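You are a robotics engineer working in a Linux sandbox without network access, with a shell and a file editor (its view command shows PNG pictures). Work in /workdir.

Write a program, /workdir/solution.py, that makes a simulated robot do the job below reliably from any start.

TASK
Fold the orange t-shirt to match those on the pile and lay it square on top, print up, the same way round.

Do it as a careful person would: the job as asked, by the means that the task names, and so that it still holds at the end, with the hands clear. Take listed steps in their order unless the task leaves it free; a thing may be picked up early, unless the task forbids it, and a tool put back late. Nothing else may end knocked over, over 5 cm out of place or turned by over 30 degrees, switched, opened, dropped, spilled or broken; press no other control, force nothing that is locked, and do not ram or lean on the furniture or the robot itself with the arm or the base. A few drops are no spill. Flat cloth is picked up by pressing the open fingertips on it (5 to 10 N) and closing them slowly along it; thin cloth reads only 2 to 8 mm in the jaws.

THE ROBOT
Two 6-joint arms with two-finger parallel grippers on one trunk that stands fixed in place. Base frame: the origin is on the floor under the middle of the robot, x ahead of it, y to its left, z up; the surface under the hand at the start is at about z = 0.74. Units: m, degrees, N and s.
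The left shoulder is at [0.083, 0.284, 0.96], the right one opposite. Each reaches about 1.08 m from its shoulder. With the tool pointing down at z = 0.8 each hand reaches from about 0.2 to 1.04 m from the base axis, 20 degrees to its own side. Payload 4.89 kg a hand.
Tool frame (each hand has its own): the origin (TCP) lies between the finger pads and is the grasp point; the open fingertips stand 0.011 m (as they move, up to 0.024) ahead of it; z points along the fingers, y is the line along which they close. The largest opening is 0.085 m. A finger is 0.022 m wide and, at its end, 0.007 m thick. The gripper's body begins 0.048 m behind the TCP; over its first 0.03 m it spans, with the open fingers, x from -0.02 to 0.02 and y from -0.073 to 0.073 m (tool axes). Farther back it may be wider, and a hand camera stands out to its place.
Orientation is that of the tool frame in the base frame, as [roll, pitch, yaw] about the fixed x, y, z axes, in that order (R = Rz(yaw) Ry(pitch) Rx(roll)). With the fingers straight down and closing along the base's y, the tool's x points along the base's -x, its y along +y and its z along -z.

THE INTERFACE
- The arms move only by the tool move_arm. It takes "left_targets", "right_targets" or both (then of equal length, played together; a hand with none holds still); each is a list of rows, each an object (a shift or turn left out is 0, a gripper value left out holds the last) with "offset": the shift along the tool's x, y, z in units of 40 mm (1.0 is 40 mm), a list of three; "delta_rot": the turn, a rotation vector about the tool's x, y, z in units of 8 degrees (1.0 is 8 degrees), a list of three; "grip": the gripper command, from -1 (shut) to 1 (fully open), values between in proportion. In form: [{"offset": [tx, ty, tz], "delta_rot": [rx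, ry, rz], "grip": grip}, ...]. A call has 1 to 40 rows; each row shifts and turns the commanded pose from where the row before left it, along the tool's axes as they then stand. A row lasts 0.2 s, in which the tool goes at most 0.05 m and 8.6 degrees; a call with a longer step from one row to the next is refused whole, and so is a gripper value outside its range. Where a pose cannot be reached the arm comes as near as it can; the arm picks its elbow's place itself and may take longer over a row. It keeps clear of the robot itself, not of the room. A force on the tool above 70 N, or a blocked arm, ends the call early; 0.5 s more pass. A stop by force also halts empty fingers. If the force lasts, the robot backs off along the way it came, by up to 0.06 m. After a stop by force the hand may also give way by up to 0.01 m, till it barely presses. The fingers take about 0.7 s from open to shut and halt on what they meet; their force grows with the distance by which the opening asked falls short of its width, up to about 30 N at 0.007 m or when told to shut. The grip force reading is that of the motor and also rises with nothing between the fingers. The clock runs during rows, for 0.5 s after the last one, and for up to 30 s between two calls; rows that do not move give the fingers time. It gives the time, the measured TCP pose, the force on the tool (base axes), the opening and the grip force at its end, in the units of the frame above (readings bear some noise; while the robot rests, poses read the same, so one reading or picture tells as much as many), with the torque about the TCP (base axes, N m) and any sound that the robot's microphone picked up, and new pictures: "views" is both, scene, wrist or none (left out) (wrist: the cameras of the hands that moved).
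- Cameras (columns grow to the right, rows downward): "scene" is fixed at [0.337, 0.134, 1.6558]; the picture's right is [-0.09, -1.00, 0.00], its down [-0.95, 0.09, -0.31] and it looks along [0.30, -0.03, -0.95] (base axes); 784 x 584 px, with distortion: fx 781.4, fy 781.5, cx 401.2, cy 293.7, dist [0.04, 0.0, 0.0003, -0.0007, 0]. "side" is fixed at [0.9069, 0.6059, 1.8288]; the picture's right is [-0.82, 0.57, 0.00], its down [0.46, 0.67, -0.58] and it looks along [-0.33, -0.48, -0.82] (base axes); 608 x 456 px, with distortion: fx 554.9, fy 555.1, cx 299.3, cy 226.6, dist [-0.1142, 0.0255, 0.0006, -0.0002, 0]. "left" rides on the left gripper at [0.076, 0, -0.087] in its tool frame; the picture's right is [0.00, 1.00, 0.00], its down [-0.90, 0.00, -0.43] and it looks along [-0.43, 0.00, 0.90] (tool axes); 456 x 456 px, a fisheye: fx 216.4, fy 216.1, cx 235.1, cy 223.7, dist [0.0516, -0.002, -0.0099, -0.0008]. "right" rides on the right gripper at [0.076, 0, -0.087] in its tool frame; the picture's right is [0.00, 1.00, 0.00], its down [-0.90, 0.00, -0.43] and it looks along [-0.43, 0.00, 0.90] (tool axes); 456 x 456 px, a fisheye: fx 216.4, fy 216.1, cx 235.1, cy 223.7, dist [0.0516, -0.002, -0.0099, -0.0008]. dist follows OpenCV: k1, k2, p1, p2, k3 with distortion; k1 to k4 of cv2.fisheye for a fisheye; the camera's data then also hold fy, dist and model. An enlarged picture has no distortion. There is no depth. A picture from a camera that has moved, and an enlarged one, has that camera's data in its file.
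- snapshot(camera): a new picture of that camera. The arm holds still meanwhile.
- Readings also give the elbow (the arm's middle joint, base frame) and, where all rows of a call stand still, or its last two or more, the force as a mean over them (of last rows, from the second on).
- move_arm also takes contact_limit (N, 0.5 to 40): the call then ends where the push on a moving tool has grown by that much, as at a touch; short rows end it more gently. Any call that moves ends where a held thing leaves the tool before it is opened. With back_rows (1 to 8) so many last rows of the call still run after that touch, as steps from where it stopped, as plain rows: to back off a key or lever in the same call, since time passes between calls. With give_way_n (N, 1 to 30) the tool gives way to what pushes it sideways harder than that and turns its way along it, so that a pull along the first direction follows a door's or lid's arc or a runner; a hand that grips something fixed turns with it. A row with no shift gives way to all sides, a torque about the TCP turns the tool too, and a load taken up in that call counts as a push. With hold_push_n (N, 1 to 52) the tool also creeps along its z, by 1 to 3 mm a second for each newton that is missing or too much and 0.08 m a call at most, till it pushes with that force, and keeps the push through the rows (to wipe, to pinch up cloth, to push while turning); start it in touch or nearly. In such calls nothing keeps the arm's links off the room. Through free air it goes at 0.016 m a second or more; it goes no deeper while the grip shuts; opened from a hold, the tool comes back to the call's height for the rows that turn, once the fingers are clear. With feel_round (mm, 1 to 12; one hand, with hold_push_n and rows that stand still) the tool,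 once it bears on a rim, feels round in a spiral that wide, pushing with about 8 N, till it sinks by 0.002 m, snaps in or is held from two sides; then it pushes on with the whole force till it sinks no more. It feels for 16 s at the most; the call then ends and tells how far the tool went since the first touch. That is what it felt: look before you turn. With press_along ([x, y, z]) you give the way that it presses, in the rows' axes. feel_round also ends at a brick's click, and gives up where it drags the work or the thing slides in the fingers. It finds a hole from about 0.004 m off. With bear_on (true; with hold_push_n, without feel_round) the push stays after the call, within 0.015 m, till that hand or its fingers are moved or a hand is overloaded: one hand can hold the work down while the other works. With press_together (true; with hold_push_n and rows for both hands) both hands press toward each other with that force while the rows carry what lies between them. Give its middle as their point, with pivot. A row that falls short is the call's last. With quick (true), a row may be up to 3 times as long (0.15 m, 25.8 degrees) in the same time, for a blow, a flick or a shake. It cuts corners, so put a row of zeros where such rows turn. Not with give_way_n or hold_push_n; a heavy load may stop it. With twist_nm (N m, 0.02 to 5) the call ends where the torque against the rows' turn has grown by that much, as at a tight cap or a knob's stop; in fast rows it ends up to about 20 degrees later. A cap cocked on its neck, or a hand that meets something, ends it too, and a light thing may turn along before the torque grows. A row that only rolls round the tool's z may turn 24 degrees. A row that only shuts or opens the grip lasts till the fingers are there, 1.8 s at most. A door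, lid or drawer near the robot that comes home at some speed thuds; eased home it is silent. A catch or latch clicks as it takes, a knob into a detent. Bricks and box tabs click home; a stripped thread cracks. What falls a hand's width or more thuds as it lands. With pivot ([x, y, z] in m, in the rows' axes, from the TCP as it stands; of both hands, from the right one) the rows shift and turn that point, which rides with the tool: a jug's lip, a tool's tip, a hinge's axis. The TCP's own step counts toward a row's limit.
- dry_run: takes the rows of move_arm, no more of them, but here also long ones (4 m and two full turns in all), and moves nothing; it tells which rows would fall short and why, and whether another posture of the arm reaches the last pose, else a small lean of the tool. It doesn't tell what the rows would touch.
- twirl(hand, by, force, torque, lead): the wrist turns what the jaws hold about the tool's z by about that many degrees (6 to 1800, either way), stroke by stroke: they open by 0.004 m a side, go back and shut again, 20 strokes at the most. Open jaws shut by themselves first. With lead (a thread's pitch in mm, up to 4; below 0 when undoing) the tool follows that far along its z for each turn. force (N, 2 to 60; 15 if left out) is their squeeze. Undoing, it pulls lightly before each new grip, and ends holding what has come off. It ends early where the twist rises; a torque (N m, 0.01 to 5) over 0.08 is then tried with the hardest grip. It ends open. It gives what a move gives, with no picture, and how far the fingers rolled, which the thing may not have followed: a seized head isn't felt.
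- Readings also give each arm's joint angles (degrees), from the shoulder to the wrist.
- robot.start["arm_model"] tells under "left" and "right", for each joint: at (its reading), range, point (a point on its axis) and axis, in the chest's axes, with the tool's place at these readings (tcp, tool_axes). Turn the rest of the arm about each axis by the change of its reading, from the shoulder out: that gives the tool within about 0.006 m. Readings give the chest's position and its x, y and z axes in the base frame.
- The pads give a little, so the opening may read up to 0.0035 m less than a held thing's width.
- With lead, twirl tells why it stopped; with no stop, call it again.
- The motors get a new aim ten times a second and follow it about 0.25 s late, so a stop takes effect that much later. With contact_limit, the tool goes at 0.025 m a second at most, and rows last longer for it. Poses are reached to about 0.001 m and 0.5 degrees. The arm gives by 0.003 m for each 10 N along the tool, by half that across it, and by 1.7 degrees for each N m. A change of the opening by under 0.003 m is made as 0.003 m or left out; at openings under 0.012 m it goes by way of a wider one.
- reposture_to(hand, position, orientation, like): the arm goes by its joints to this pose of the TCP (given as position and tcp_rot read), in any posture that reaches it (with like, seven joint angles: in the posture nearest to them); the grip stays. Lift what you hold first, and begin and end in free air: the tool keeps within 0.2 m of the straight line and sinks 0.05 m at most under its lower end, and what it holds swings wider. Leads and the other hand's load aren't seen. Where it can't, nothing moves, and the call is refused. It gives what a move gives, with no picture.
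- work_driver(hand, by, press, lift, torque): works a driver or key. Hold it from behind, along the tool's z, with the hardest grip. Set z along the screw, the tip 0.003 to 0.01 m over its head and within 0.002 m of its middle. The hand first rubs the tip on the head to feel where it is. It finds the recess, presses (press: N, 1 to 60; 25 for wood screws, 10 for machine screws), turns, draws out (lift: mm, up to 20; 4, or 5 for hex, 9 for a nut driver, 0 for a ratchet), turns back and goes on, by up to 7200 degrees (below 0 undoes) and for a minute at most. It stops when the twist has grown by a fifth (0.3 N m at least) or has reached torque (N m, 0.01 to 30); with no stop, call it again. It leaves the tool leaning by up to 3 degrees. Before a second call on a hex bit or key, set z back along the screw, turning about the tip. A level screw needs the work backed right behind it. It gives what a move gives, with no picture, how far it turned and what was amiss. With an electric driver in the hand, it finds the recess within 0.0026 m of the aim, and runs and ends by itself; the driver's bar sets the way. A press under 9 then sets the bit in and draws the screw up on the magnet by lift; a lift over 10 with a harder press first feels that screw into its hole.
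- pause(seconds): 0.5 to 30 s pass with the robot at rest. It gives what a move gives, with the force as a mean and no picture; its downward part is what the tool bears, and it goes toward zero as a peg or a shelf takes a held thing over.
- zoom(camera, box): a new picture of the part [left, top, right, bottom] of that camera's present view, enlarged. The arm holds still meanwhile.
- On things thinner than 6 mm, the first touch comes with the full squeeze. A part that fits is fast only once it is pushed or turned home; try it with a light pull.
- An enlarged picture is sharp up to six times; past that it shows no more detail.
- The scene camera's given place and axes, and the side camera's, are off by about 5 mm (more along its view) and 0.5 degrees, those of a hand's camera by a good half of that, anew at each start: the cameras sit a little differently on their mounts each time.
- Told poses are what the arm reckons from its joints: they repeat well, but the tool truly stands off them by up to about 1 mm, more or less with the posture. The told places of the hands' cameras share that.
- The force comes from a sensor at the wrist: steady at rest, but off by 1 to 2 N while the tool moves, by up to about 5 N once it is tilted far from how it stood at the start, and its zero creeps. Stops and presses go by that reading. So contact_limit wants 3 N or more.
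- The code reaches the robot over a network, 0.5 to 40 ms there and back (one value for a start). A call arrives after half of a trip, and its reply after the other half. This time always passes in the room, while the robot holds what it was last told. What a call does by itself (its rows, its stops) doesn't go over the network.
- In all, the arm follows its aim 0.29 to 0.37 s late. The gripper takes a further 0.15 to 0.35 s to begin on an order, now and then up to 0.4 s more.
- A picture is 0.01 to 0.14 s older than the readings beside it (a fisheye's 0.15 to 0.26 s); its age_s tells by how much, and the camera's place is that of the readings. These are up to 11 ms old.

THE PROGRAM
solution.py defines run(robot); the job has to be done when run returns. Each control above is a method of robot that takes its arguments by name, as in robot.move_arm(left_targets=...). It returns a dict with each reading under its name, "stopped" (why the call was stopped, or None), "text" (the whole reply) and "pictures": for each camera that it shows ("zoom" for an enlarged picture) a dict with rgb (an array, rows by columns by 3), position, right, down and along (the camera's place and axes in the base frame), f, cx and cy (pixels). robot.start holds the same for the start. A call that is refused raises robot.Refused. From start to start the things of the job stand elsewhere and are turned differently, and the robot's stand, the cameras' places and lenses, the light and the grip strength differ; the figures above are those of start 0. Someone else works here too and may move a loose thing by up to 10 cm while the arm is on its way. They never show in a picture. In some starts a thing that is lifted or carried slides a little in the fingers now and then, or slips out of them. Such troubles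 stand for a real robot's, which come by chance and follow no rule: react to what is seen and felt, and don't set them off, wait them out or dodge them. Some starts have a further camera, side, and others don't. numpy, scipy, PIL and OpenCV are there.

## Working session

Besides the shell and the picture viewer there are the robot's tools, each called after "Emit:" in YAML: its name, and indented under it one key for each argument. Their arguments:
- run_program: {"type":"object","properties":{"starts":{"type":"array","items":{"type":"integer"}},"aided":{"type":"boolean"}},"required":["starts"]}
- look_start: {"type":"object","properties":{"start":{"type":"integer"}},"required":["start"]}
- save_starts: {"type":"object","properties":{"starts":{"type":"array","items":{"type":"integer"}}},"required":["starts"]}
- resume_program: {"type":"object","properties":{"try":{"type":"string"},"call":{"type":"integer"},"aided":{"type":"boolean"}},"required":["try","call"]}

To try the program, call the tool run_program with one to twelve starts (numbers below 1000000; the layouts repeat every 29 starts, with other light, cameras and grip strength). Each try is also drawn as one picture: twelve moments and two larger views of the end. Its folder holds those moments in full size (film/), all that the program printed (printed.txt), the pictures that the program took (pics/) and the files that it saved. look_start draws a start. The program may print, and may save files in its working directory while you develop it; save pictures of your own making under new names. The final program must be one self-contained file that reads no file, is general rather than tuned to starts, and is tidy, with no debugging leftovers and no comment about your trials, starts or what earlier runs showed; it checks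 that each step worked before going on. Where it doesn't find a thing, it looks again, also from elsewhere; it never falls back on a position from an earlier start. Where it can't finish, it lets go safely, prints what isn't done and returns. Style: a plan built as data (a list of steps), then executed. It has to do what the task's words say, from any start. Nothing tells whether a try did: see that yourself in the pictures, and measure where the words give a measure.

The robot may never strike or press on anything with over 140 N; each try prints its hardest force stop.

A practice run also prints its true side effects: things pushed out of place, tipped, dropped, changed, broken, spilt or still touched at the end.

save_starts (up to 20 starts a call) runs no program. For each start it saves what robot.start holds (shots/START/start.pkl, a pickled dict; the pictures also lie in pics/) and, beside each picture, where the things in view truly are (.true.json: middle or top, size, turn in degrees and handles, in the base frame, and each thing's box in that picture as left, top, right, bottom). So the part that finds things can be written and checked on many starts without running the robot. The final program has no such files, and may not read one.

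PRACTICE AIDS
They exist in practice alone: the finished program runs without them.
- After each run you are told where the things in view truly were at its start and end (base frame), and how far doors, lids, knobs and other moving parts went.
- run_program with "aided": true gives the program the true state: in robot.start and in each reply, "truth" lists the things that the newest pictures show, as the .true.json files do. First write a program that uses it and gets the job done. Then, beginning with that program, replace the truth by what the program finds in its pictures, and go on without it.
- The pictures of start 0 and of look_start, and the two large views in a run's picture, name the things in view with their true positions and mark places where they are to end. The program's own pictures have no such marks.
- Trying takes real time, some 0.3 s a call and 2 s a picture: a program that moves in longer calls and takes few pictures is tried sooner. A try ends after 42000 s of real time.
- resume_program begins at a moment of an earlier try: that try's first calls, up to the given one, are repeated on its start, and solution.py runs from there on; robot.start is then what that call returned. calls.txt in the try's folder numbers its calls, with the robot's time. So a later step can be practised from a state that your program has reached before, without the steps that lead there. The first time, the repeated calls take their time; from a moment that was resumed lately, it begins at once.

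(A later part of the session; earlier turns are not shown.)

```bash
cd /workdir; ls -la . dev runs | head -120; wc -l dev/*.py solution.py
```

```text
.:
total 44
drwxr-xr-x  8 agent agent  4096 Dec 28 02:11 .
drwxr-xr-x 22 root  root   4096 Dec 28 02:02 ..
drwxr-xr-x  2 agent agent  4096 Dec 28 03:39 dev
drwxr-xr-x  2 agent agent  4096 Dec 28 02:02 pics
drwxr-xr-x 27 agent agent  4096 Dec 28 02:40 runs
drwxr-xr-x 31 agent agent  4096 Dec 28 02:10 shots
-rw-r--r--  1 agent agent 10031 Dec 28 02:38 solution.py
drwxr-xr-x  3 agent agent  4096 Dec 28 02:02 start0
drwxr-xr-x  2 agent agent  4096 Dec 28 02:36 view

dev:
total 84
drwxr-xr-x 2 agent agent  4096 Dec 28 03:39 .
drwxr-xr-x 8 agent agent  4096 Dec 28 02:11 ..
-rw-r--r-- 1 agent agent 15162 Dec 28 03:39 cloth.py
-rw-r--r-- 1 agent agent   803 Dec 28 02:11 e1.py
-rw-r--r-- 1 agent agent  2288 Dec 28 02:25 e2.py
-rw-r--r-- 1 agent agent  4493 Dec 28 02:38 e3.py
-rw-r--r-- 1 agent agent  2307 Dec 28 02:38 fake0.py
-rw-r--r-- 1 agent agent  1160 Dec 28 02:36 geo.py
-rw-r--r-- 1 agent agent 12952 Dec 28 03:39 jit.py
-rw-r--r-- 1 agent agent  2640 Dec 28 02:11 lib0.py
-rw-r--r-- 1 agent agent  4017 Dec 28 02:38 lib1.py
-rw-r--r-- 1 agent agent  1269 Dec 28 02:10 mont.py
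-rw-r--r-- 1 agent agent   772 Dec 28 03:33 sheet.py
-rw-r--r-- 1 agent agent   733 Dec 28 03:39 t1.py

runs:
total 108
drwxr-xr-x 27 agent agent 4096 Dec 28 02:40 .
drwxr-xr-x  8 agent agent 4096 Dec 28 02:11 ..
drwxr-xr-x  4 agent agent 4096 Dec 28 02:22 003_start0
drwxr-xr-x  4 agent agent 4096 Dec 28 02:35 004_start0
drwxr-xr-x  4 agent agent 4096 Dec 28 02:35 004_start1
drwxr-xr-x  4 agent agent 4096 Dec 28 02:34 004_start13
drwxr-xr-x  4 agent agent 4096 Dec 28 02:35 004_start14
drwxr-xr-x  4 agent agent 4096 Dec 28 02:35 004_start2
drwxr-xr-x  4 agent agent 4096 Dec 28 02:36 004_start21
drwxr-xr-x  4 agent agent 4096 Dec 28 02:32 004_start24
drwxr-xr-x  4 agent agent 4096 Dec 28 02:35 004_start27
drwxr-xr-x  4 agent agent 4096 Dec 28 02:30 004_start28
drwxr-xr-x  4 agent agent 4096 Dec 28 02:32 004_start4
drwxr-xr-x  4 agent agent 4096 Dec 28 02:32 004_start6
drwxr-xr-x  4 agent agent 4096 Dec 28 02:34 004_start7
drwxr-xr-x  4 agent agent 4096 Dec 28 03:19 005_start0
drwxr-xr-x  4 agent agent 4096 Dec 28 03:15 005_start1
drwxr-xr-x  4 agent agent 4096 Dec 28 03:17 005_start12
drwxr-xr-x  4 agent agent 4096 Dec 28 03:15 005_start13
drwxr-xr-x  4 agent agent 4096 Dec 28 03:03 005_start17
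drwxr-xr-x  4 agent agent 4096 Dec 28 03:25 005_start20
drwxr-xr-x  4 agent agent 4096 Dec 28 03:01 005_start21
drwxr-xr-x  4 agent agent 4096 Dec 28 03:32 005_start22
drwxr-xr-x  4 agent agent 4096 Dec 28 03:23 005_start24
drwxr-xr-x  4 agent agent 4096 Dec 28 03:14 005_start26
drwxr-xr-x  4 agent agent 4096 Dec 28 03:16 005_start27
drwxr-xr-x  4 agent agent 4096 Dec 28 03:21 005_start4
  295 dev/cloth.py
   14 dev/e1.py
   46 dev/e2.py
   76 dev/e3.py
   42 dev/fake0.py
   24 dev/geo.py
  221 dev/jit.py
   47 dev/lib0.py
   71 dev/lib1.py
   20 dev/mont.py
   14 dev/sheet.py
   12 dev/t1.py
  147 solution.py
 1029 total
```

```bash
cd /workdir; cat dev/lib1.py; cat dev/e3.py
```

```text
import numpy as np, cv2, pickle, time, json
from scipy.spatial.transform import Rotation as Rot
HANDS=('left','right'); SIDE={'left':1,'right':-1}; OTHER={'left':'right','right':'left'}
LOG=open('log.txt','w')
def log(*a): print(*a,file=LOG,flush=True)
DOWN=Rot.from_matrix(np.diag([-1.,1,-1]))
def down(yaw=0.0,tilt=0.0,az=None):
    r=Rot.from_euler('z',yaw,degrees=True)*DOWN
    az=np.radians(yaw if az is None else az)
    return Rot.from_rotvec(np.radians(tilt)*np.array([np.sin(az),-np.cos(az),0]))*r
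def ext(w): return np.interp(w,[0,.02,.04,.06,.085],[.0242,.0243,.0228,.019,.011])
def gcmd(w): return float(np.clip(w/0.0425-1,-1,1))
def unit(v): return np.asarray(v,float)/np.linalg.norm(v)
class Bot:
    def __init__(s,robot):
        s.r=robot; s.last=robot.start; s.n=0; s.t0=time.time(); s.k=0
        s.cmd={h:(s.pos(h),s.rot(h)) for h in HANDS}; s.hist=[]
        s.truth={t['name']:t for t in (robot.start.get('truth') or [])[::-1]}
    def pos(s,h): return np.array(s.last[h+'_position'],float)
    def rot(s,h): return Rot.from_euler('xyz',s.last[h+'_tcp_rot'],degrees=True)
    def tee(s): return s.truth['orange t-shirt']
    def corners(s): return np.array(s.tee()['own_corners'])
    def took(s,d,tag):
        s.n+=1
        for t in (d.get('truth') or [])[::-1]: s.truth[t['name']]=t
    def note(s,tag=''):
        l=s.last
        log(f"#{s.n} [{time.time()-s.t0:6.1f}] t={l['time']:.1f} {tag} stop={l['stopped']}")
        for h in HANDS: log('    ',h,l[h+'_position'],l[h+'_tcp_rot'],'F',l[h+'_wrist_force'],'w',l[h+'_gripper_width'],l[h+'_grasp_force'],'err',np.round((s.pos(h)-s.cmd[h][0])*1e3,1))
        for x in l['text'].split('\n'):
            if not x.startswith(('left','right','chest','time')): log('     >',x[:300])
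        if 'orange t-shirt' in s.truth: t=s.tee(); log('     tee',t['own_corners'],t['neck'],t['lies_open'],t['top_z'])
    def go(s,*legs,tag='',**kw):
        """leg: dict(left=(p,r,w), right=..., step=, n=)"""
        hs=[h for h in HANDS if any(h in l for l in legs)]
        rows={h:[] for h in hs}; cur={h:s.cmd[h] for h in hs}
        for l in legs:
            T={}; n=l.get('n',1)
            for h in hs:
                t=list(l.get(h,()))+[None]*3
                p=cur[h][0] if t[0] is None else np.array(t[0],float); r=cur[h][1] if t[1] is None else t[1]
                rv=(cur[h][1].inv()*r).as_rotvec(); T[h]=(p,r,rv,t[2])
                if 'n' not in l: n=max(n,int(np.ceil(np.linalg.norm(p-cur[h][0])/l.get('step',0.048)-1e-6)),int(np.ceil(np.degrees(np.linalg.norm(rv))/l.get('turn',8.4))))
            for h in hs:
                p,r,rv,w=T[h]; p0,r0=cur[h]
                for i in range(n):
                    ri=r0*Rot.from_rotvec(rv*i/n)
                    row={'offset':(ri.inv().apply((p-p0)/n)/0.04).tolist(),'delta_rot':(np.degrees(rv/n)/8).tolist()}
                    if w is not None: row['grip']=gcmd(w)
                    rows[h].append(row)
                cur[h]=(p,r)
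        N=len(rows[hs[0]])
        for i in range(0,N,40):
            k=dict(kw)
            if i+40<N: k.pop('views',None)
            a={h+'_targets':rows[h][i:i+40] for h in hs}
            s.last=s.r.move_arm(**a,**k); s.took(s.last,tag)
            s.hist.append((a,k,{x:y for x,y in s.last.items() if x!='pictures'}))
            if s.last['stopped']: break
        s.cmd.update(cur); s.note(tag)
        for h in hs:
            if s.last['stopped'] or np.linalg.norm(s.pos(h)-s.cmd[h][0])>0.012: s.cmd[h]=(s.pos(h),s.rot(h))
        pickle.dump(s.hist,open('hist.pkl','wb'))
        return s.last
    def snap(s,cam):
        if cam=='side' and 'side' not in s.r.start['pictures']: return
        d=s.r.snapshot(camera=cam); s.took(d,''); log(f'#{s.n} snap',cam); return d['pictures'][cam]
    def zoom(s,cam,box):
        d=s.r.zoom(camera=cam,box=[int(x) for x in box]); s.took(d,''); log(f'#{s.n} zoom',cam); return d['pictures']['zoom']
    def yaw(s,h):
        y=s.cmd[h][1].apply([0,1,0]); return np.degrees(np.arctan2(-y[0],y[1]))
KEYS=__KEYS__
ZT=0.74
def close_yaw(d,pref=0):
    a=np.degrees(np.arctan2(d[1],d[0]))-90
    return (a-pref+90)%180-90+pref
def pinch(b,h,k,d,mode,tag='pinch',pref=None):
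    w,depth,how=mode
    r=down(close_yaw(d,-25*SIDE[h] if pref is None else pref)); z=ZT+ext(w)-depth
    P=lambda zz:[k[0],k[1],zz]
    up=max(0.86,min(b.cmd[h][0][2],0.9))
    if how=='plain':
        b.go({h:(P(up),r,w)},{h:(P(z+0.012),)},{h:(P(z),)},{h:()},tag=tag+' down')
        b.go({h:(None,None,0)},tag=tag+' shut')
    elif how=='chain':
        b.go({h:(P(up),r,w)},{h:(P(z+0.012),)},{h:(P(z),)},{h:()},{h:(None,None,0)},{h:(P(z+0.04),)},tag=tag+' chain')
    elif how=='two':
        b.go({h:(P(up),r,w)},{h:(P(z+0.012),)},{h:(P(z),)},{h:()},{h:(None,None,0.013)},tag=tag+' half')
        b.go({h:(P(ZT+0.0247),None,0)},{h:(None,None,0)},tag=tag+' shut')
def look(b,h,c,z=1.25):
    b.go({h:([c[0]+0.05,c[1],z],down(0),0.085)},views='both',tag='look')
    b.zoom(h,[85,0,385,300]); b.snap('side')
def run(robot):
    b=Bot(robot); v=KEYS[str(round(float(robot.start['pictures']['scene']['position'][0]),4))]
    log('variant',v)
    c=np.array(b.tee()['centre']); pc=np.array(b.truth['folded orange t-shirt']['centre'])
    A='right' if pc[1]>0 else 'left'; B=OTHER[A]; s=SIDE[A]
    xc=v['xc']; mode=v['mode']; yc=pc[1]+s*0.5
    k3=b.corners()[3]; e1=unit((k3-c)[:2]); e2=np.array([-e1[1],e1[0]])
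    if v.get('up'):
        b.go({A:([0.5,s*0.45,1.15],down(0,115))},views='wrist'); b.go({A:([0.5,s*0.45,1.1],down(0,0))})
    k=c[:2]+e1*v['first'][0]+e2*v['first'][1]; d=unit(c[:2]-k)
    b.go({B:([0.5,-s*0.35,1.1],down(0))})
    pinch(b,A,k,d,mode)
    H,F=A,B
    for cyc in range(v['cycles']):
        sh=SIDE[H]; y0=yc-sh*0.13
        top=[xc,y0,1.40]
        b.go({H:(b.cmd[H][0]+[0,0,0.12],)},{H:(top,down(0,50,-sh*25))},{H:()},views='both',tag='lift')
        b.snap('side')
        if v.get('shake'):
            t=np.array(top)
            b.go(*[{H:(t+[0,0,dz],),'n':1} for dz in (-0.1,0,-0.1,0,0,0)],quick=True,views='scene',tag='shake')
        C=b.corners(); i=int(np.argmin(C[:,2])); D=np.linalg.norm(C[i]-b.pos(H)); log('lowest',i,'D',D)
        b.go({H:([xc,y0,ZT+D],)},{H:([xc,y0+sh*0.36,ZT+D-0.33],down(0,20,-sh*25)),F:([xc+0.05,y0-sh*0.1,1.08],down(0),mode[0])},views='both',tag='trail')
        b.snap('side')
        C=b.corners(); d=unit((b.pos(H)-C[i])[:2])
        pinch(b,F,C[i][:2]+d*0.012,d,mode)
        if cyc<v['cycles']-1:
            b.go({H:(b.cmd[H][0]+[0,sh*0.05,-0.08],),F:(b.cmd[F][0]+[0,0,0.1],)},{H:(None,None,0.05)},{H:([0.5,yc+sh*0.4,1.1],down(0))},tag='handover')
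            H,F=F,H
    held={h:int(np.argmin(np.linalg.norm(b.corners()-b.pos(h),axis=1))) for h in HANDS}; log('held',held)
    W=D-0.025
    def both(x,z,W,tilt=0,y=yc): return {h:([x,y+SIDE[h]*W/2,z],down(v['yaw']*SIDE[h],tilt,-SIDE[h]*15 if tilt else 0)) for h in HANDS}
    b.go({F:(b.cmd[F][0]+[0,0,0.1],)},both(xc+0.15,1.17,W,20),{A:()},views='both',tag='diag')
    b.snap('side')
    b.go(both(xc+0.15,1.02,W,20),both(xc-0.15,0.80,W),views='both',tag='laid')
    want=v['want']
    keep=[h for h in HANDS if (held[h]<2)==(want=='hem')]
    keep=keep[0] if keep else B
    free=OTHER[keep]; j=held[keep]^1
    b.go({free:(b.cmd[free][0]-[0,0,0.02],None,0.05)},{free:(None,None,0.05)},{free:(b.cmd[free][0]+[0,0,0.1],)},tag='drop')
    look(b,free,[xc,yc+SIDE[free]*0.05])
    C=b.corners(); cen=np.array(b.tee()['centre']); d=unit((cen-C[j])[:2]); W0=np.linalg.norm(C[j]-C[held[keep]]); log('W0',W0)
    pinch(b,free,C[j][:2]+d*0.014,d,mode)
    W0=max(W0-0.02,0.25)
    b.go({h:(b.cmd[h][0]+[0,0,0.1],) for h in HANDS},both(xc+0.17,1.30,W0,35),views='both',tag='hang')
    b.go(both(xc+0.17,1.30,W0+0.22,35),contact_limit=3,views='both',tag='stretch')
    b.snap('side')
    W=np.linalg.norm(b.pos('left')-b.pos('right'))-0.008; C=b.corners(); L=1.30-min(C[:,2].min(),b.tee()['neck'][2]); log('W',W,'L',L)
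    if v.get('fling'):
        b.go({**both(xc-0.05,1.30,W,35)},{**both(xc+0.17,1.22,W,35),'n':2},{**both(xc+0.17,1.10,W,35),'n':1},{**both(xc-0.05,0.90,W,20),'n':3,'turn':20},{**both(xc-0.25,0.80,W),'n':4},quick=True,views='both',tag='fling')
    else:
        b.go(both(xc+0.22,ZT+L,W,35),both(xc-0.10,ZT+0.16,W,15),both(xc-0.27,0.78,W),views='both',tag='flat')
    b.go({h:(None,None,0.04) for h in HANDS},{h:(b.cmd[h][0]+[0,0,0.1],) for h in HANDS},{B:([0.45,-s*0.45,1.1],)},tag='release')
    look(b,A,[xc,yc],1.3)
    b.go({A:([0.45,s*0.6,1.2],)},views='scene'); b.snap('side')
```

```bash
cd /workdir; cat dev/cloth.py; cat dev/t1.py
```

```text
"""Rough XPBD two-layer t-shirt. Coordinates are relative to ORG."""
import numpy as np, cv2
from scipy.spatial import Delaunay, cKDTree
from jit import jit, inline, CONST
ORG=np.array([0.6,0.0,0.74])
NECK=(0.053,0.0); SH=(0.147,0.045); ST=(0.267,0.122); SU=(0.208,0.213); AP=(0.169,0.190); HEM=(0.168,0.468)
def make_mesh(sp=0.013):
    def seg(a,b):
        n=max(1,round(np.hypot(a[0]-b[0],a[1]-b[1])/sp)); return [np.array(a)+(np.array(b)-np.array(a))*i/n for i in range(n)]
    m=lambda p:(-p[0],p[1]); panels=[]
    for face,depth in ((0,0.055),(1,0.010)):
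        pts=[]; tag=[]
        def add(a,b,name,seam):
            for i,p in enumerate(seg(a,b)): pts.append(p); tag.append((name,i) if seam or i==0 else None)
        for a,b,nm,sm in [(NECK,SH,'a',1),(SH,ST,'b',1),(ST,SU,'c',0),(SU,AP,'d',1),(AP,HEM,'e',1),(HEM,m(HEM),'f',0),(m(HEM),m(AP),'g',1),(m(AP),m(SU),'h',1),(m(SU),m(ST),'i',0),(m(ST),m(SH),'j',1),(m(SH),m(NECK),'k',1)]: add(a,b,nm,sm)
        n=13 if face==0 else 8
        for i in range(n):
            t=np.pi*i/n
            pts.append(np.array([-NECK[0]*np.cos(t),depth*np.sin(t)]) if face==0 else np.array([-NECK[0]*(1-2*i/n),depth*np.sin(t)])); tag.append(('n',0) if i==0 else None)
        poly=np.array(pts,'f4'); nb=len(pts); rng=np.random.default_rng(face)
        for r,v in enumerate(np.arange(0.003*face,0.47,sp*0.866)):
            for u in np.arange(-22,23)*sp+(r%2)*sp/2+face*sp/4:
                if cv2.pointPolygonTest(poly*1000,(float(u*1000),float(v*1000)),True)>sp*550: pts.append(np.array([u,v])+rng.normal(0,sp*.08,2)); tag.append(None)
        P=np.array(pts)
        for it in range(4):
            T=Delaunay(P).simplices
            cr=(P[T[:,1]]-P[T[:,0]]); c2=P[T[:,2]]-P[T[:,0]]; ar=np.abs(cr[:,0]*c2[:,1]-cr[:,1]*c2[:,0])
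            T=T[[cv2.pointPolygonTest(poly*1000,tuple(map(float,c*1000)),False)>0 and a>1e-6 for c,a in zip(P[T].mean(1),ar)]]
            if it<2:
                S=np.zeros_like(P); n=np.zeros(len(P)); np.add.at(S,T.ravel(),np.repeat(P[T].mean(1),3,0)); np.add.at(n,T.ravel(),1); P[nb:]=0.6*P[nb:]+0.4*(S/np.maximum(n,1)[:,None])[nb:]
        panels.append((P,T if face==0 else T[:,::-1],tag))
    uv=[]; face=[]; ids={}; tris=[]; tf=[]
    for f,(P,T,tag) in enumerate(panels):
        ix=[]
        for p,t in zip(P,tag):
            if t in ids: ix.append(ids[t]); face[ids[t]]=0
            else:
                if t: ids[t]=len(uv)
                ix.append(len(uv)); uv.append(p); face.append(1-2*f)
        tris.append(np.array(ix)[T]); tf+=[f]*len(T)
    return np.array(uv),np.array(face),np.vstack(tris).astype('i4'),np.array(tf)
def colour_order(idx,N):
    used=[set() for _ in range(N)]; col=[]
    for r in idx:
        c=0; u=set().union(*[used[i] for i in r])
        while c in u: c+=1
        col.append(c)
        for i in r: used[i].add(c)
    return np.argsort(col,kind='stable')
# P: 0 dt,1 h,2 mu self,3 mu table,4 alpha stretch,5 alpha squeeze,6 drag,7 damp, 8 margin, 9 horizon, 10 mu finger, 11 edge damping
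@inline
def closest_pt(p,a,b,c):
    ab=b-a; ac=c-a; ap=p-a
    d1=dot(ab,ap); d2=dot(ac,ap); aa=dot(ab,ab); bb=dot(ab,ac); cc=dot(ac,ac)
    q=1.0/(aa*cc-bb*bb+1e-16); s=(cc*d1-bb*d2)*q; t=(aa*d2-bb*d1)*q
    if s<0.0:
        s=0.0; t=min(max(d2/cc,0.0),1.0)
    elif t<0.0:
        t=0.0; s=min(max(d1/aa,0.0),1.0)
    elif s+t>1.0:
        t=min(max((d2-d1-bb+aa)/(aa+cc-2.0*bb),0.0),1.0); s=1.0-t
    return s,t,ap-ab*s-ac*t
@inline
def closest_ee(a,b,c,d):
    u=b-a; v=d-c; r=a-c
    aa=dot(u,u); bb=dot(u,v); ee=dot(v,v); cc=dot(u,r); ff=dot(v,r)
    s=min(max((bb*ff-cc*ee)/(aa*ee-bb*bb+1e-13),0.0),1.0)
    t=min(max((bb*s+ff)/ee,0.0),1.0)
    s=min(max((bb*t-cc)/aa,0.0),1.0)
    return s,t,r+u*s-v*t
@inline
def cell(p):
    g=floor(p*vec(50.0,50.0,50.0,0.0))
    return toint(X(g)),toint(Y(g)),toint(Z(g))
@jit
def build(x,idx,n,k,cen,start,items,keys,scen):
    for i in range(32770): sti(start,i,0)
    for i in range(n):
        p=ld(x,ldi(idx,i*k))+ld(x,ldi(idx,i*k+1))
        if k==3: p=(p+ld(x,ldi(idx,i*k+2)))*0.333333
        else: p=p*0.5
        st(cen,i,p); a,b,c=cell(p)
        h=((a&31)<<10)+((b&31)<<5)+((c+4)&31); sti(keys,i,h); sti(start,h+2,ldi(start,h+2)+1)
    for i in range(32769): sti(start,i+1,ldi(start,i+1)+ldi(start,i))
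    for i in range(n):
        h=ldi(keys,i)+1; j=ldi(start,h); sti(items,j,i); st(scen,j,ld(cen,i)); sti(start,h,j+1)
    return 0
@jit
def broad_pt(x,N,T,ruv,tuv,start,items,scen,P,out,cap):
    R=ldf(P,1)+ldf(P,8); Q=R+0.0095; Q2=Q*Q; R2=R*R; n=0
    for i in range(N):
        p=ld(x,i); u=ld(ruv,i); a0,b0,c0=cell(p-Q); a1,b1,c1=cell(p+Q)
        for a in range(a0,a1+1):
            for b in range(b0,b1+1):
                for c in range(c0,c1+1):
                    h=((a&31)<<10)+((b&31)<<5)+((c+4)&31)
                    for j in range(ldi(start,h),ldi(start,h+1)):
                        d=ld(scen,j)-p
                        if dot(d,d)>Q2: continue
                        t=ldi(items,j); d=ld(tuv,t)-u
                        if dot(d,d)<0.0003: continue
                        t=t*3; i1=ldi(T,t); i2=ldi(T,t+1); i3=ldi(T,t+2)
                        s1,s2,d=closest_pt(p,ld(x,i1),ld(x,i2),ld(x,i3))
                        if dot(d,d)<R2 and n<cap and i!=i1 and i!=i2 and i!=i3:
                            sti(out,n,i); sti(out,n+1,i1); sti(out,n+2,i2); sti(out,n+3,i3); n+=4
    return n
@jit
def broad_ee(x,N,E,euv,start,items,scen,P,out,cap):
    R=ldf(P,1)+ldf(P,8); Q=sqrt(R*R+0.00019); Q2=Q*Q; R2=R*R; n=0
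    for k in range(N):
        p=ld(scen,k); i=ldi(items,k); u=ld(euv,i); a0,b0,c0=cell(p-Q); a1,b1,c1=cell(p+Q)
        i0=ldi(E,i+i); i1=ldi(E,i+i+1); pa=ld(x,i0); pb=ld(x,i1)
        for a in range(a0,a1+1):
            for b in range(b0,b1+1):
                for c in range(c0,c1+1):
                    h=((a&31)<<10)+((b&31)<<5)+((c+4)&31); lo=ldi(start,h)
                    if lo<=k: lo=k+1
                    for j in range(lo,ldi(start,h+1)):
                        d=ld(scen,j)-p
                        if dot(d,d)>Q2: continue
                        t=ldi(items,j); d=ld(euv,t)-u
                        if dot(d,d)<0.0004: continue
                        i2=ldi(E,t+t); i3=ldi(E,t+t+1)
                        s1,s2,d=closest_ee(pa,pb,ld(x,i2),ld(x,i3))
                        if dot(d,d)<R2 and n<cap and i0!=i2 and i0!=i3 and i1!=i2 and i1!=i3:
                            sti(out,n,i0); sti(out,n+1,i1); sti(out,n+2,i2); sti(out,n+3,i3); n+=4
    return n
@inline
def emit(v,w,K,n,src,j,i0,i1,i2,i3,k,d,h,hor):
    l2=dot(d,d); q=rsqrt(l2+1e-14); nn=d*q
    rv=ld(v,i0)*X(k)+ld(v,i1)*Y(k)+ld(v,i2)*Z(k)+ld(v,i3)*W(k)
    if l2*q<h+0.0005+hor*(0.4*sqrt(dot(rv,rv))+max(-dot(rv,nn),0.0)) and n<900000:
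        kw=k*(ldf(w,i0)*vec(1.0,0.0,0.0,0.0)+ldf(w,i1)*vec(0.0,1.0,0.0,0.0)+ldf(w,i2)*vec(0.0,0.0,1.0,0.0)+ldf(w,i3)*vec(0.0,0.0,0.0,1.0))
        st(K,n,ld(src,j>>2)); st(K,n+1,k); st(K,n+2,kw/(dot(kw,k)+0.05)); st(K,n+3,nn); n+=4
    return n
@jit
def narrow(x,v,w,P,K,A,B,na,nb):
    h=ldf(P,1); hor=ldf(P,9); n=0
    for j in range(0,na,4):
        i0=ldi(A,j); i1=ldi(A,j+1); i2=ldi(A,j+2); i3=ldi(A,j+3)
        s,t,d=closest_pt(ld(x,i0),ld(x,i1),ld(x,i2),ld(x,i3))
        k=vec(1.0,-1.0,0.0,0.0)+s*vec(0.0,1.0,-1.0,0.0)+t*vec(0.0,1.0,0.0,-1.0)
        n=emit(v,w,K,n,A,j,i0,i1,i2,i3,k,d,h,hor)
    for j in range(0,nb,4):
        i0=ldi(B,j); i1=ldi(B,j+1); i2=ldi(B,j+2); i3=ldi(B,j+3)
        s,t,d=closest_ee(ld(x,i0),ld(x,i1),ld(x,i2),ld(x,i3))
        if min(min(s,t),1.0-max(s,t))<0.01: continue
        k=vec(1.0,0.0,-1.0,0.0)+s*vec(-1.0,1.0,0.0,0.0)+t*vec(0.0,0.0,1.0,-1.0)
        n=emit(v,w,K,n,B,j,i0,i1,i2,i3,k,d,h,hor)
    return n
@jit
def normals(x,N,T,nt,nr):
    for i in range(N): st(nr,i,0.0)
    for j in range(0,nt*3,3):
        a=ldi(T,j); b=ldi(T,j+1); c=ldi(T,j+2); p=ld(x,a); n=cross(ld(x,b)-p,ld(x,c)-p)
        st(nr,a,ld(nr,a)+n); st(nr,b,ld(nr,b)+n); st(nr,c,ld(nr,c)+n)
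    for i in range(N):
        n=ld(nr,i); st(nr,i,n*rsqrt(dot(n,n)+1e-16))
    return 0
@jit
def predict(x,xp,v,nr,N,P):
    dt=ldf(P,0); g=vec(0.0,0.0,-9.81,0.0)*dt; cd=ldf(P,6)*dt; dm=1.0-ldf(P,7)*dt
    for i in range(N):
        p=ld(x,i); st(xp,i,p); n=ld(nr,i); u=ld(v,i); s=dot(u,n)
        u=(u-n*(s*min(cd*(abs(s)+0.2),0.5)))*dm+g
        st(x,i,p+u*dt)
    return 0
@jit
def edges(x,xp,w,E,L,ne,P):
    al=ldf(P,4); ac=ldf(P,5); ga=ldf(P,11)
    for j in range(ne):
        a=ldi(E,j+j); b=ldi(E,j+j+1); p=ld(x,a); q=ld(x,b); d=q-p; l=sqrt(dot(d,d)+1e-14); wa=ldf(w,a); wb=ldf(w,b)
        c=l-ldf(L,j); d=d*(c*rcp(l*(wa+wb+sel(c>0.0,al,ac))))
        st(x,a,p+d*wa); st(x,b,q-d*wb)
    return 0
@jit
def bends(x,xp,w,B,K,nb,P):
    ga=ldf(P,11)
    for j in range(nb):
        k=ld(K,j); m=j*4; a=ldi(B,m); b=ldi(B,m+1); c=ldi(B,m+2); d=ldi(B,m+3)
        pa=ld(x,a); pb=ld(x,b); pc=ld(x,c); pd=ld(x,d); ka=X(k); kb=Y(k); kc=Z(k); kd=W(k)
        o=ld(xp,a); e=(pb-pa)*kb+(pc-pa)*kc+(pd-pa)*kd
        e=e+(e-(ld(xp,b)-o)*kb-(ld(xp,c)-o)*kc-(ld(xp,d)-o)*kd)*ga
        st(x,a,pa-e*(ka*ldf(w,a))); st(x,b,pb-e*(kb*ldf(w,b))); st(x,c,pc-e*(kc*ldf(w,c))); st(x,d,pd-e*(kd*ldf(w,d)))
    return 0
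@jit
def contacts(x,xp,K,P,n):
    h=ldf(P,1); mu=ldf(P,2)
    for j in range(0,n,4):
        m=j*4; a=ldi(K,m); b=ldi(K,m+1); c=ldi(K,m+2); d=ldi(K,m+3); k=ld(K,j+1); nn=ld(K,j+3)
        pa=ld(x,a); pb=ld(x,b); pc=ld(x,c); pd=ld(x,d); kb=Y(k); kc=Z(k); kd=W(k)
        r=(pb-pa)*kb+(pc-pa)*kc+(pd-pa)*kd; lam=h-dot(r,nn)
        if lam>0.0:
            lam=min(lam,0.0003); o=ld(xp,a)
            t=r-(ld(xp,b)-o)*kb-(ld(xp,c)-o)*kc-(ld(xp,d)-o)*kd; t=t-nn*dot(t,nn)
            e=nn*lam-t*min(1.0,mu*lam*rsqrt(dot(t,t)+1e-20)); k=ld(K,j+2)
            st(x,a,pa+e*X(k)); st(x,b,pb+e*Y(k)); st(x,c,pc+e*Z(k)); st(x,d,pd+e*W(k))
    return 0
@jit
def boxes(x,xp,w,N,BX,P,nb):
    # per box 8 rows: centre, 3 axes, half size, shift per substep, (mu, radius^2), spare
    for j in range(0,nb*8,8):
        sh=ld(BX,j+5); c=ld(BX,j)+sh; st(BX,j,c); ax=ld(BX,j+1); ay=ld(BX,j+2); az=ld(BX,j+3); hs=ld(BX,j+4); mu=X(ld(BX,j+6)); r2=Y(ld(BX,j+6))
        for i in range(N):
            p=ld(x,i); d=p-c
            if dot(d,d)>r2: continue
            u=dot(d,az); l=Z(hs)-abs(u)
            if l<0.0: continue
            n=az*sel(u>0.0,1.0,-1.0); u=dot(d,ax); m=X(hs)-abs(u)
            if m<0.0: continue
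            if m<l:
                l=m; n=ax*sel(u>0.0,1.0,-1.0)
            u=dot(d,ay); m=Y(hs)-abs(u)
            if m<0.0 or ldf(w,i)<0.1: continue
            if m<l:
                l=m; n=ay*sel(u>0.0,1.0,-1.0)
            l=min(l,0.0005); t=p-ld(xp,i)-sh; t=t-n*dot(t,n)
            st(x,i,p+n*l-t*min(1.0,mu*l*rsqrt(dot(t,t)+1e-20)))
    return 0
@jit
def pins(x,I,G,F,n,mode):
    for j in range(n):
        i=ldi(I,j); g=ld(G,j+j)
        if mode==0:
            g=g+ld(G,j+j+1); st(G,j+j,g)
        else: st(F,j,ld(F,j)+ld(x,i)-g)
        st(x,i,g)
    return 0
@jit
def finish(x,xp,v,N,P):
    q=1.0/ldf(P,0)
    for i in range(N):
        u=(ld(x,i)-ld(xp,i))*q; st(v,i,u*min(1.0,4.0*rsqrt(dot(u,u)+1e-12)))
    return 0
@jit
def spread(x,x0,N,out):
    s=0.0; m=0.0
    for i in range(N): s=s+ld(x,i)-ld(x0,i)
    s=s/tofloat(N)
    for i in range(N):
        d=ld(x,i)-ld(x0,i)-s; m=max(m,dot(d,d))
    st(out,0,sqrt(m)); return 0
def f4(a):
    o=np.zeros((len(a),4),'f4'); o[:,:a.shape[1]]=a; return o
class Cloth:
    def __init__(s,B=4e-6,mu=0.5,mut=0.5,h=0.002,dt=0.0005,drag=4.0,damp=0.3,squeeze=10.0,seam=0.3):
        s.uv,s.face,s.T,s.tf=uv,face,T,tf=make_mesh(); N=s.N=len(uv); s.dt=dt; s.mut=mut
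        ed={}
        for t,f in zip(T,tf):
            for k in range(3): ed.setdefault(tuple(sorted((t[k],t[(k+1)%3]))),[]).append((t[(k+2)%3],f))
        E=np.array(list(ed),'i4'); s.E=E=np.ascontiguousarray(E[colour_order(E,N)]); s.L=np.linalg.norm(uv[E[:,0]]-uv[E[:,1]],axis=1).astype('f4')
        s.m=0.056/N; Bi=[]; Bk=[]
        cr=lambda a,b:abs(a[0]*b[1]-a[1]*b[0]); cot=lambda a,b:a@b/cr(a,b)
        for (a,b),o in ed.items():
            if len(o)!=2: continue
            c,d=o[0][0],o[1][0]; e0=uv[b]-uv[a]; e1=uv[c]-uv[a]; e2=uv[d]-uv[a]; e3=uv[c]-uv[b]; e4=uv[d]-uv[b]
            c1,c2,c3,c4=cot(e0,e1),cot(e0,e2),cot(-e0,e3),cot(-e0,e4); A=(cr(e0,e1)+cr(e0,e2))/2
            k=np.array([c3+c4,c1+c2,-c1-c3,-c2-c4])*np.sqrt(B*(1 if o[0][1]==o[1][1] else seam)/A*dt*dt/s.m)
            Bi.append((a,b,c,d)); Bk.append(k/np.sqrt(1+5*k@k))
        o=colour_order(Bi,N); s.Bi=np.array(Bi,'i4')[o].copy(); s.Bk=np.array(Bk,'f4')[o].copy()
        s.P=np.array([dt,h,mu,mut,0.02,s.m/dt/dt/squeeze,drag,damp,0.005,0.004,0.8,4.0],'f4')
        s.x=f4(np.c_[uv[:,1]-0.23,uv[:,0],0.003+face*0.00125]); s.xp=s.x.copy(); s.v=s.x*0; s.nr=s.x*0; s.w=np.ones(N,'f4'); s.x0=s.x+9*np.random.rand(N,4).astype('f4')
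        r=np.c_[uv,face*0.02]; s.ruv=f4(r); s.tuv=f4(r[T].mean(1)); s.euv=f4(r[E].mean(1))
        Z=lambda n,t='i4':np.zeros(n,t); M=len(E)
        s.start=Z(32800); s.items=Z(M); s.keys=Z(M); s.cen=Z((M,4),'f4'); s.scen=Z((M,4),'f4'); s.A=Z(1000000); s.Bc=Z(3000000); s.K=Z((900100,4),'f4'); s.o=Z(4,'f4')
        s.BX=Z((16,8,4),'f4'); s.I=Z(N); s.G=Z((N,2,4),'f4'); s.F=Z((N,4),'f4'); s.np=0; s.nb=0
        x,xp,v,w,P=s.x,s.xp,s.v,s.w,s.P
        s.k=[predict.bind(x,xp,v,s.nr,N,P),edges.bind(x,xp,w,s.E,s.L,M,P),bends.bind(x,xp,w,s.Bi,s.Bk,len(s.Bi),P),contacts.bind(x,xp,s.K,P),boxes.bind(x,xp,w,N,s.BX,P),finish.bind(x,xp,v,N,P),pins.bind(x,s.I,s.G,s.F),narrow.bind(x,v,w,P,s.K,s.A,s.Bc),spread.bind(x,s.x0,N,s.o)]
        near=lambda p:int(np.argmin(np.hypot(*(uv-p).T)+(face>0)*1e-4))
        s.corners=[near((-HEM[0],HEM[1])),near(HEM),near((ST[0],ST[1])),near((-ST[0],ST[1]))]; s.neck=near((0,0.01)); s.stat=[0,0,0]
    def pts(s): return s.x[:,:3]+ORG
    def set_box(s,j,c,R,half,mu,c1=None,n=1):
        b=s.BX[j]; b[0,:3]=c-ORG; b[1:4,:3]=R.T; b[4,:3]=half; b[5,:3]=0 if c1 is None else (c1-c)/n; b[6,:2]=mu,np.dot(half,half)
    def set_pins(s,idx,target,n):
        s.np=k=len(idx); s.w[:]=1
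        if k:
            s.I[:k]=idx; s.w[idx]=0.01; s.G[:k,0]=s.x[idx]; s.G[:k,1,:3]=(target-ORG-s.x[idx,:3])/n; s.F[:k]=0
    def advance(s,n):
        pr,ed,be,co,bo,fi,pi,na,sp=s.k; left=n; normals(s.x,s.N,s.T,len(s.T),s.nr)
        while left>0:
            vm=float(np.sqrt(np.einsum('ij,ij->i',s.v-s.v.mean(0),s.v-s.v.mean(0)).max())); k=min(left,int(np.clip(0.0025/(vm+1e-6)/s.dt,4,20))); s.P[9]=k*s.dt*1.3
            sp()
            if s.o[0]+vm*k*s.dt*0.5>0.004:
                build(s.x,s.T,len(s.T),3,s.cen,s.start,s.items,s.keys,s.scen); s.na=broad_pt(s.x,s.N,s.T,s.ruv,s.tuv,s.start,s.items,s.scen,s.P,s.A,len(s.A)-8)
                build(s.x,s.E,len(s.E),2,s.cen,s.start,s.items,s.keys,s.scen); s.ne=broad_ee(s.x,len(s.E),s.E,s.euv,s.start,s.items,s.scen,s.P,s.Bc,len(s.Bc)-8)
                s.x0[:]=s.x; s.stat[0]+=1
            nc=na(s.na,s.ne); s.stat[1]+=1; s.stat[2]=nc//4
            for _ in range(k):
                pr()
                if s.np: pi(s.np,0)
                be(); ed(); co(nc); bo(s.nb)
                if s.np: pi(s.np,1)
                fi()
            left-=k
        return s.F[:s.np,:3]*(s.m*100/s.dt**2/n)
import sys,time; sys.path.insert(0,'/workdir/dev')
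from cloth import *
c=Cloth(); print(c.N,len(c.T),len(c.E),c.L.min(),c.L.max())
c.set_box(0,np.array([0.6,0,0.641]),np.eye(3),np.array([.375,.7,.1]),0.5); c.nb=1
def run(T,idx=[],vel=(0,0,0)):
    t=time.time()
    for i in range(int(T/0.01)):
        c.set_pins(idx,c.pts()[idx]+np.array(vel)*0.01,20); F=c.advance(20)
    print(round((time.time()-t)/T,2),'x',c.stat,c.na//4,c.ne//4,'F',F.sum(0).round(2),'zmax',c.pts()[:,2].max().round(4),'v',abs(c.v).max().round(3),c.pts()[c.corners].round(3).tolist())
run(1); run(1)
idx=list(np.where(np.hypot(*(c.uv-c.uv[c.corners[3]]).T)<0.02)[0])
run(2.7,idx,(0,0.05,0.24)); run(1,idx); run(1,idx); run(2.4,idx,(0,0,-0.24)); run(1); run(1)
```

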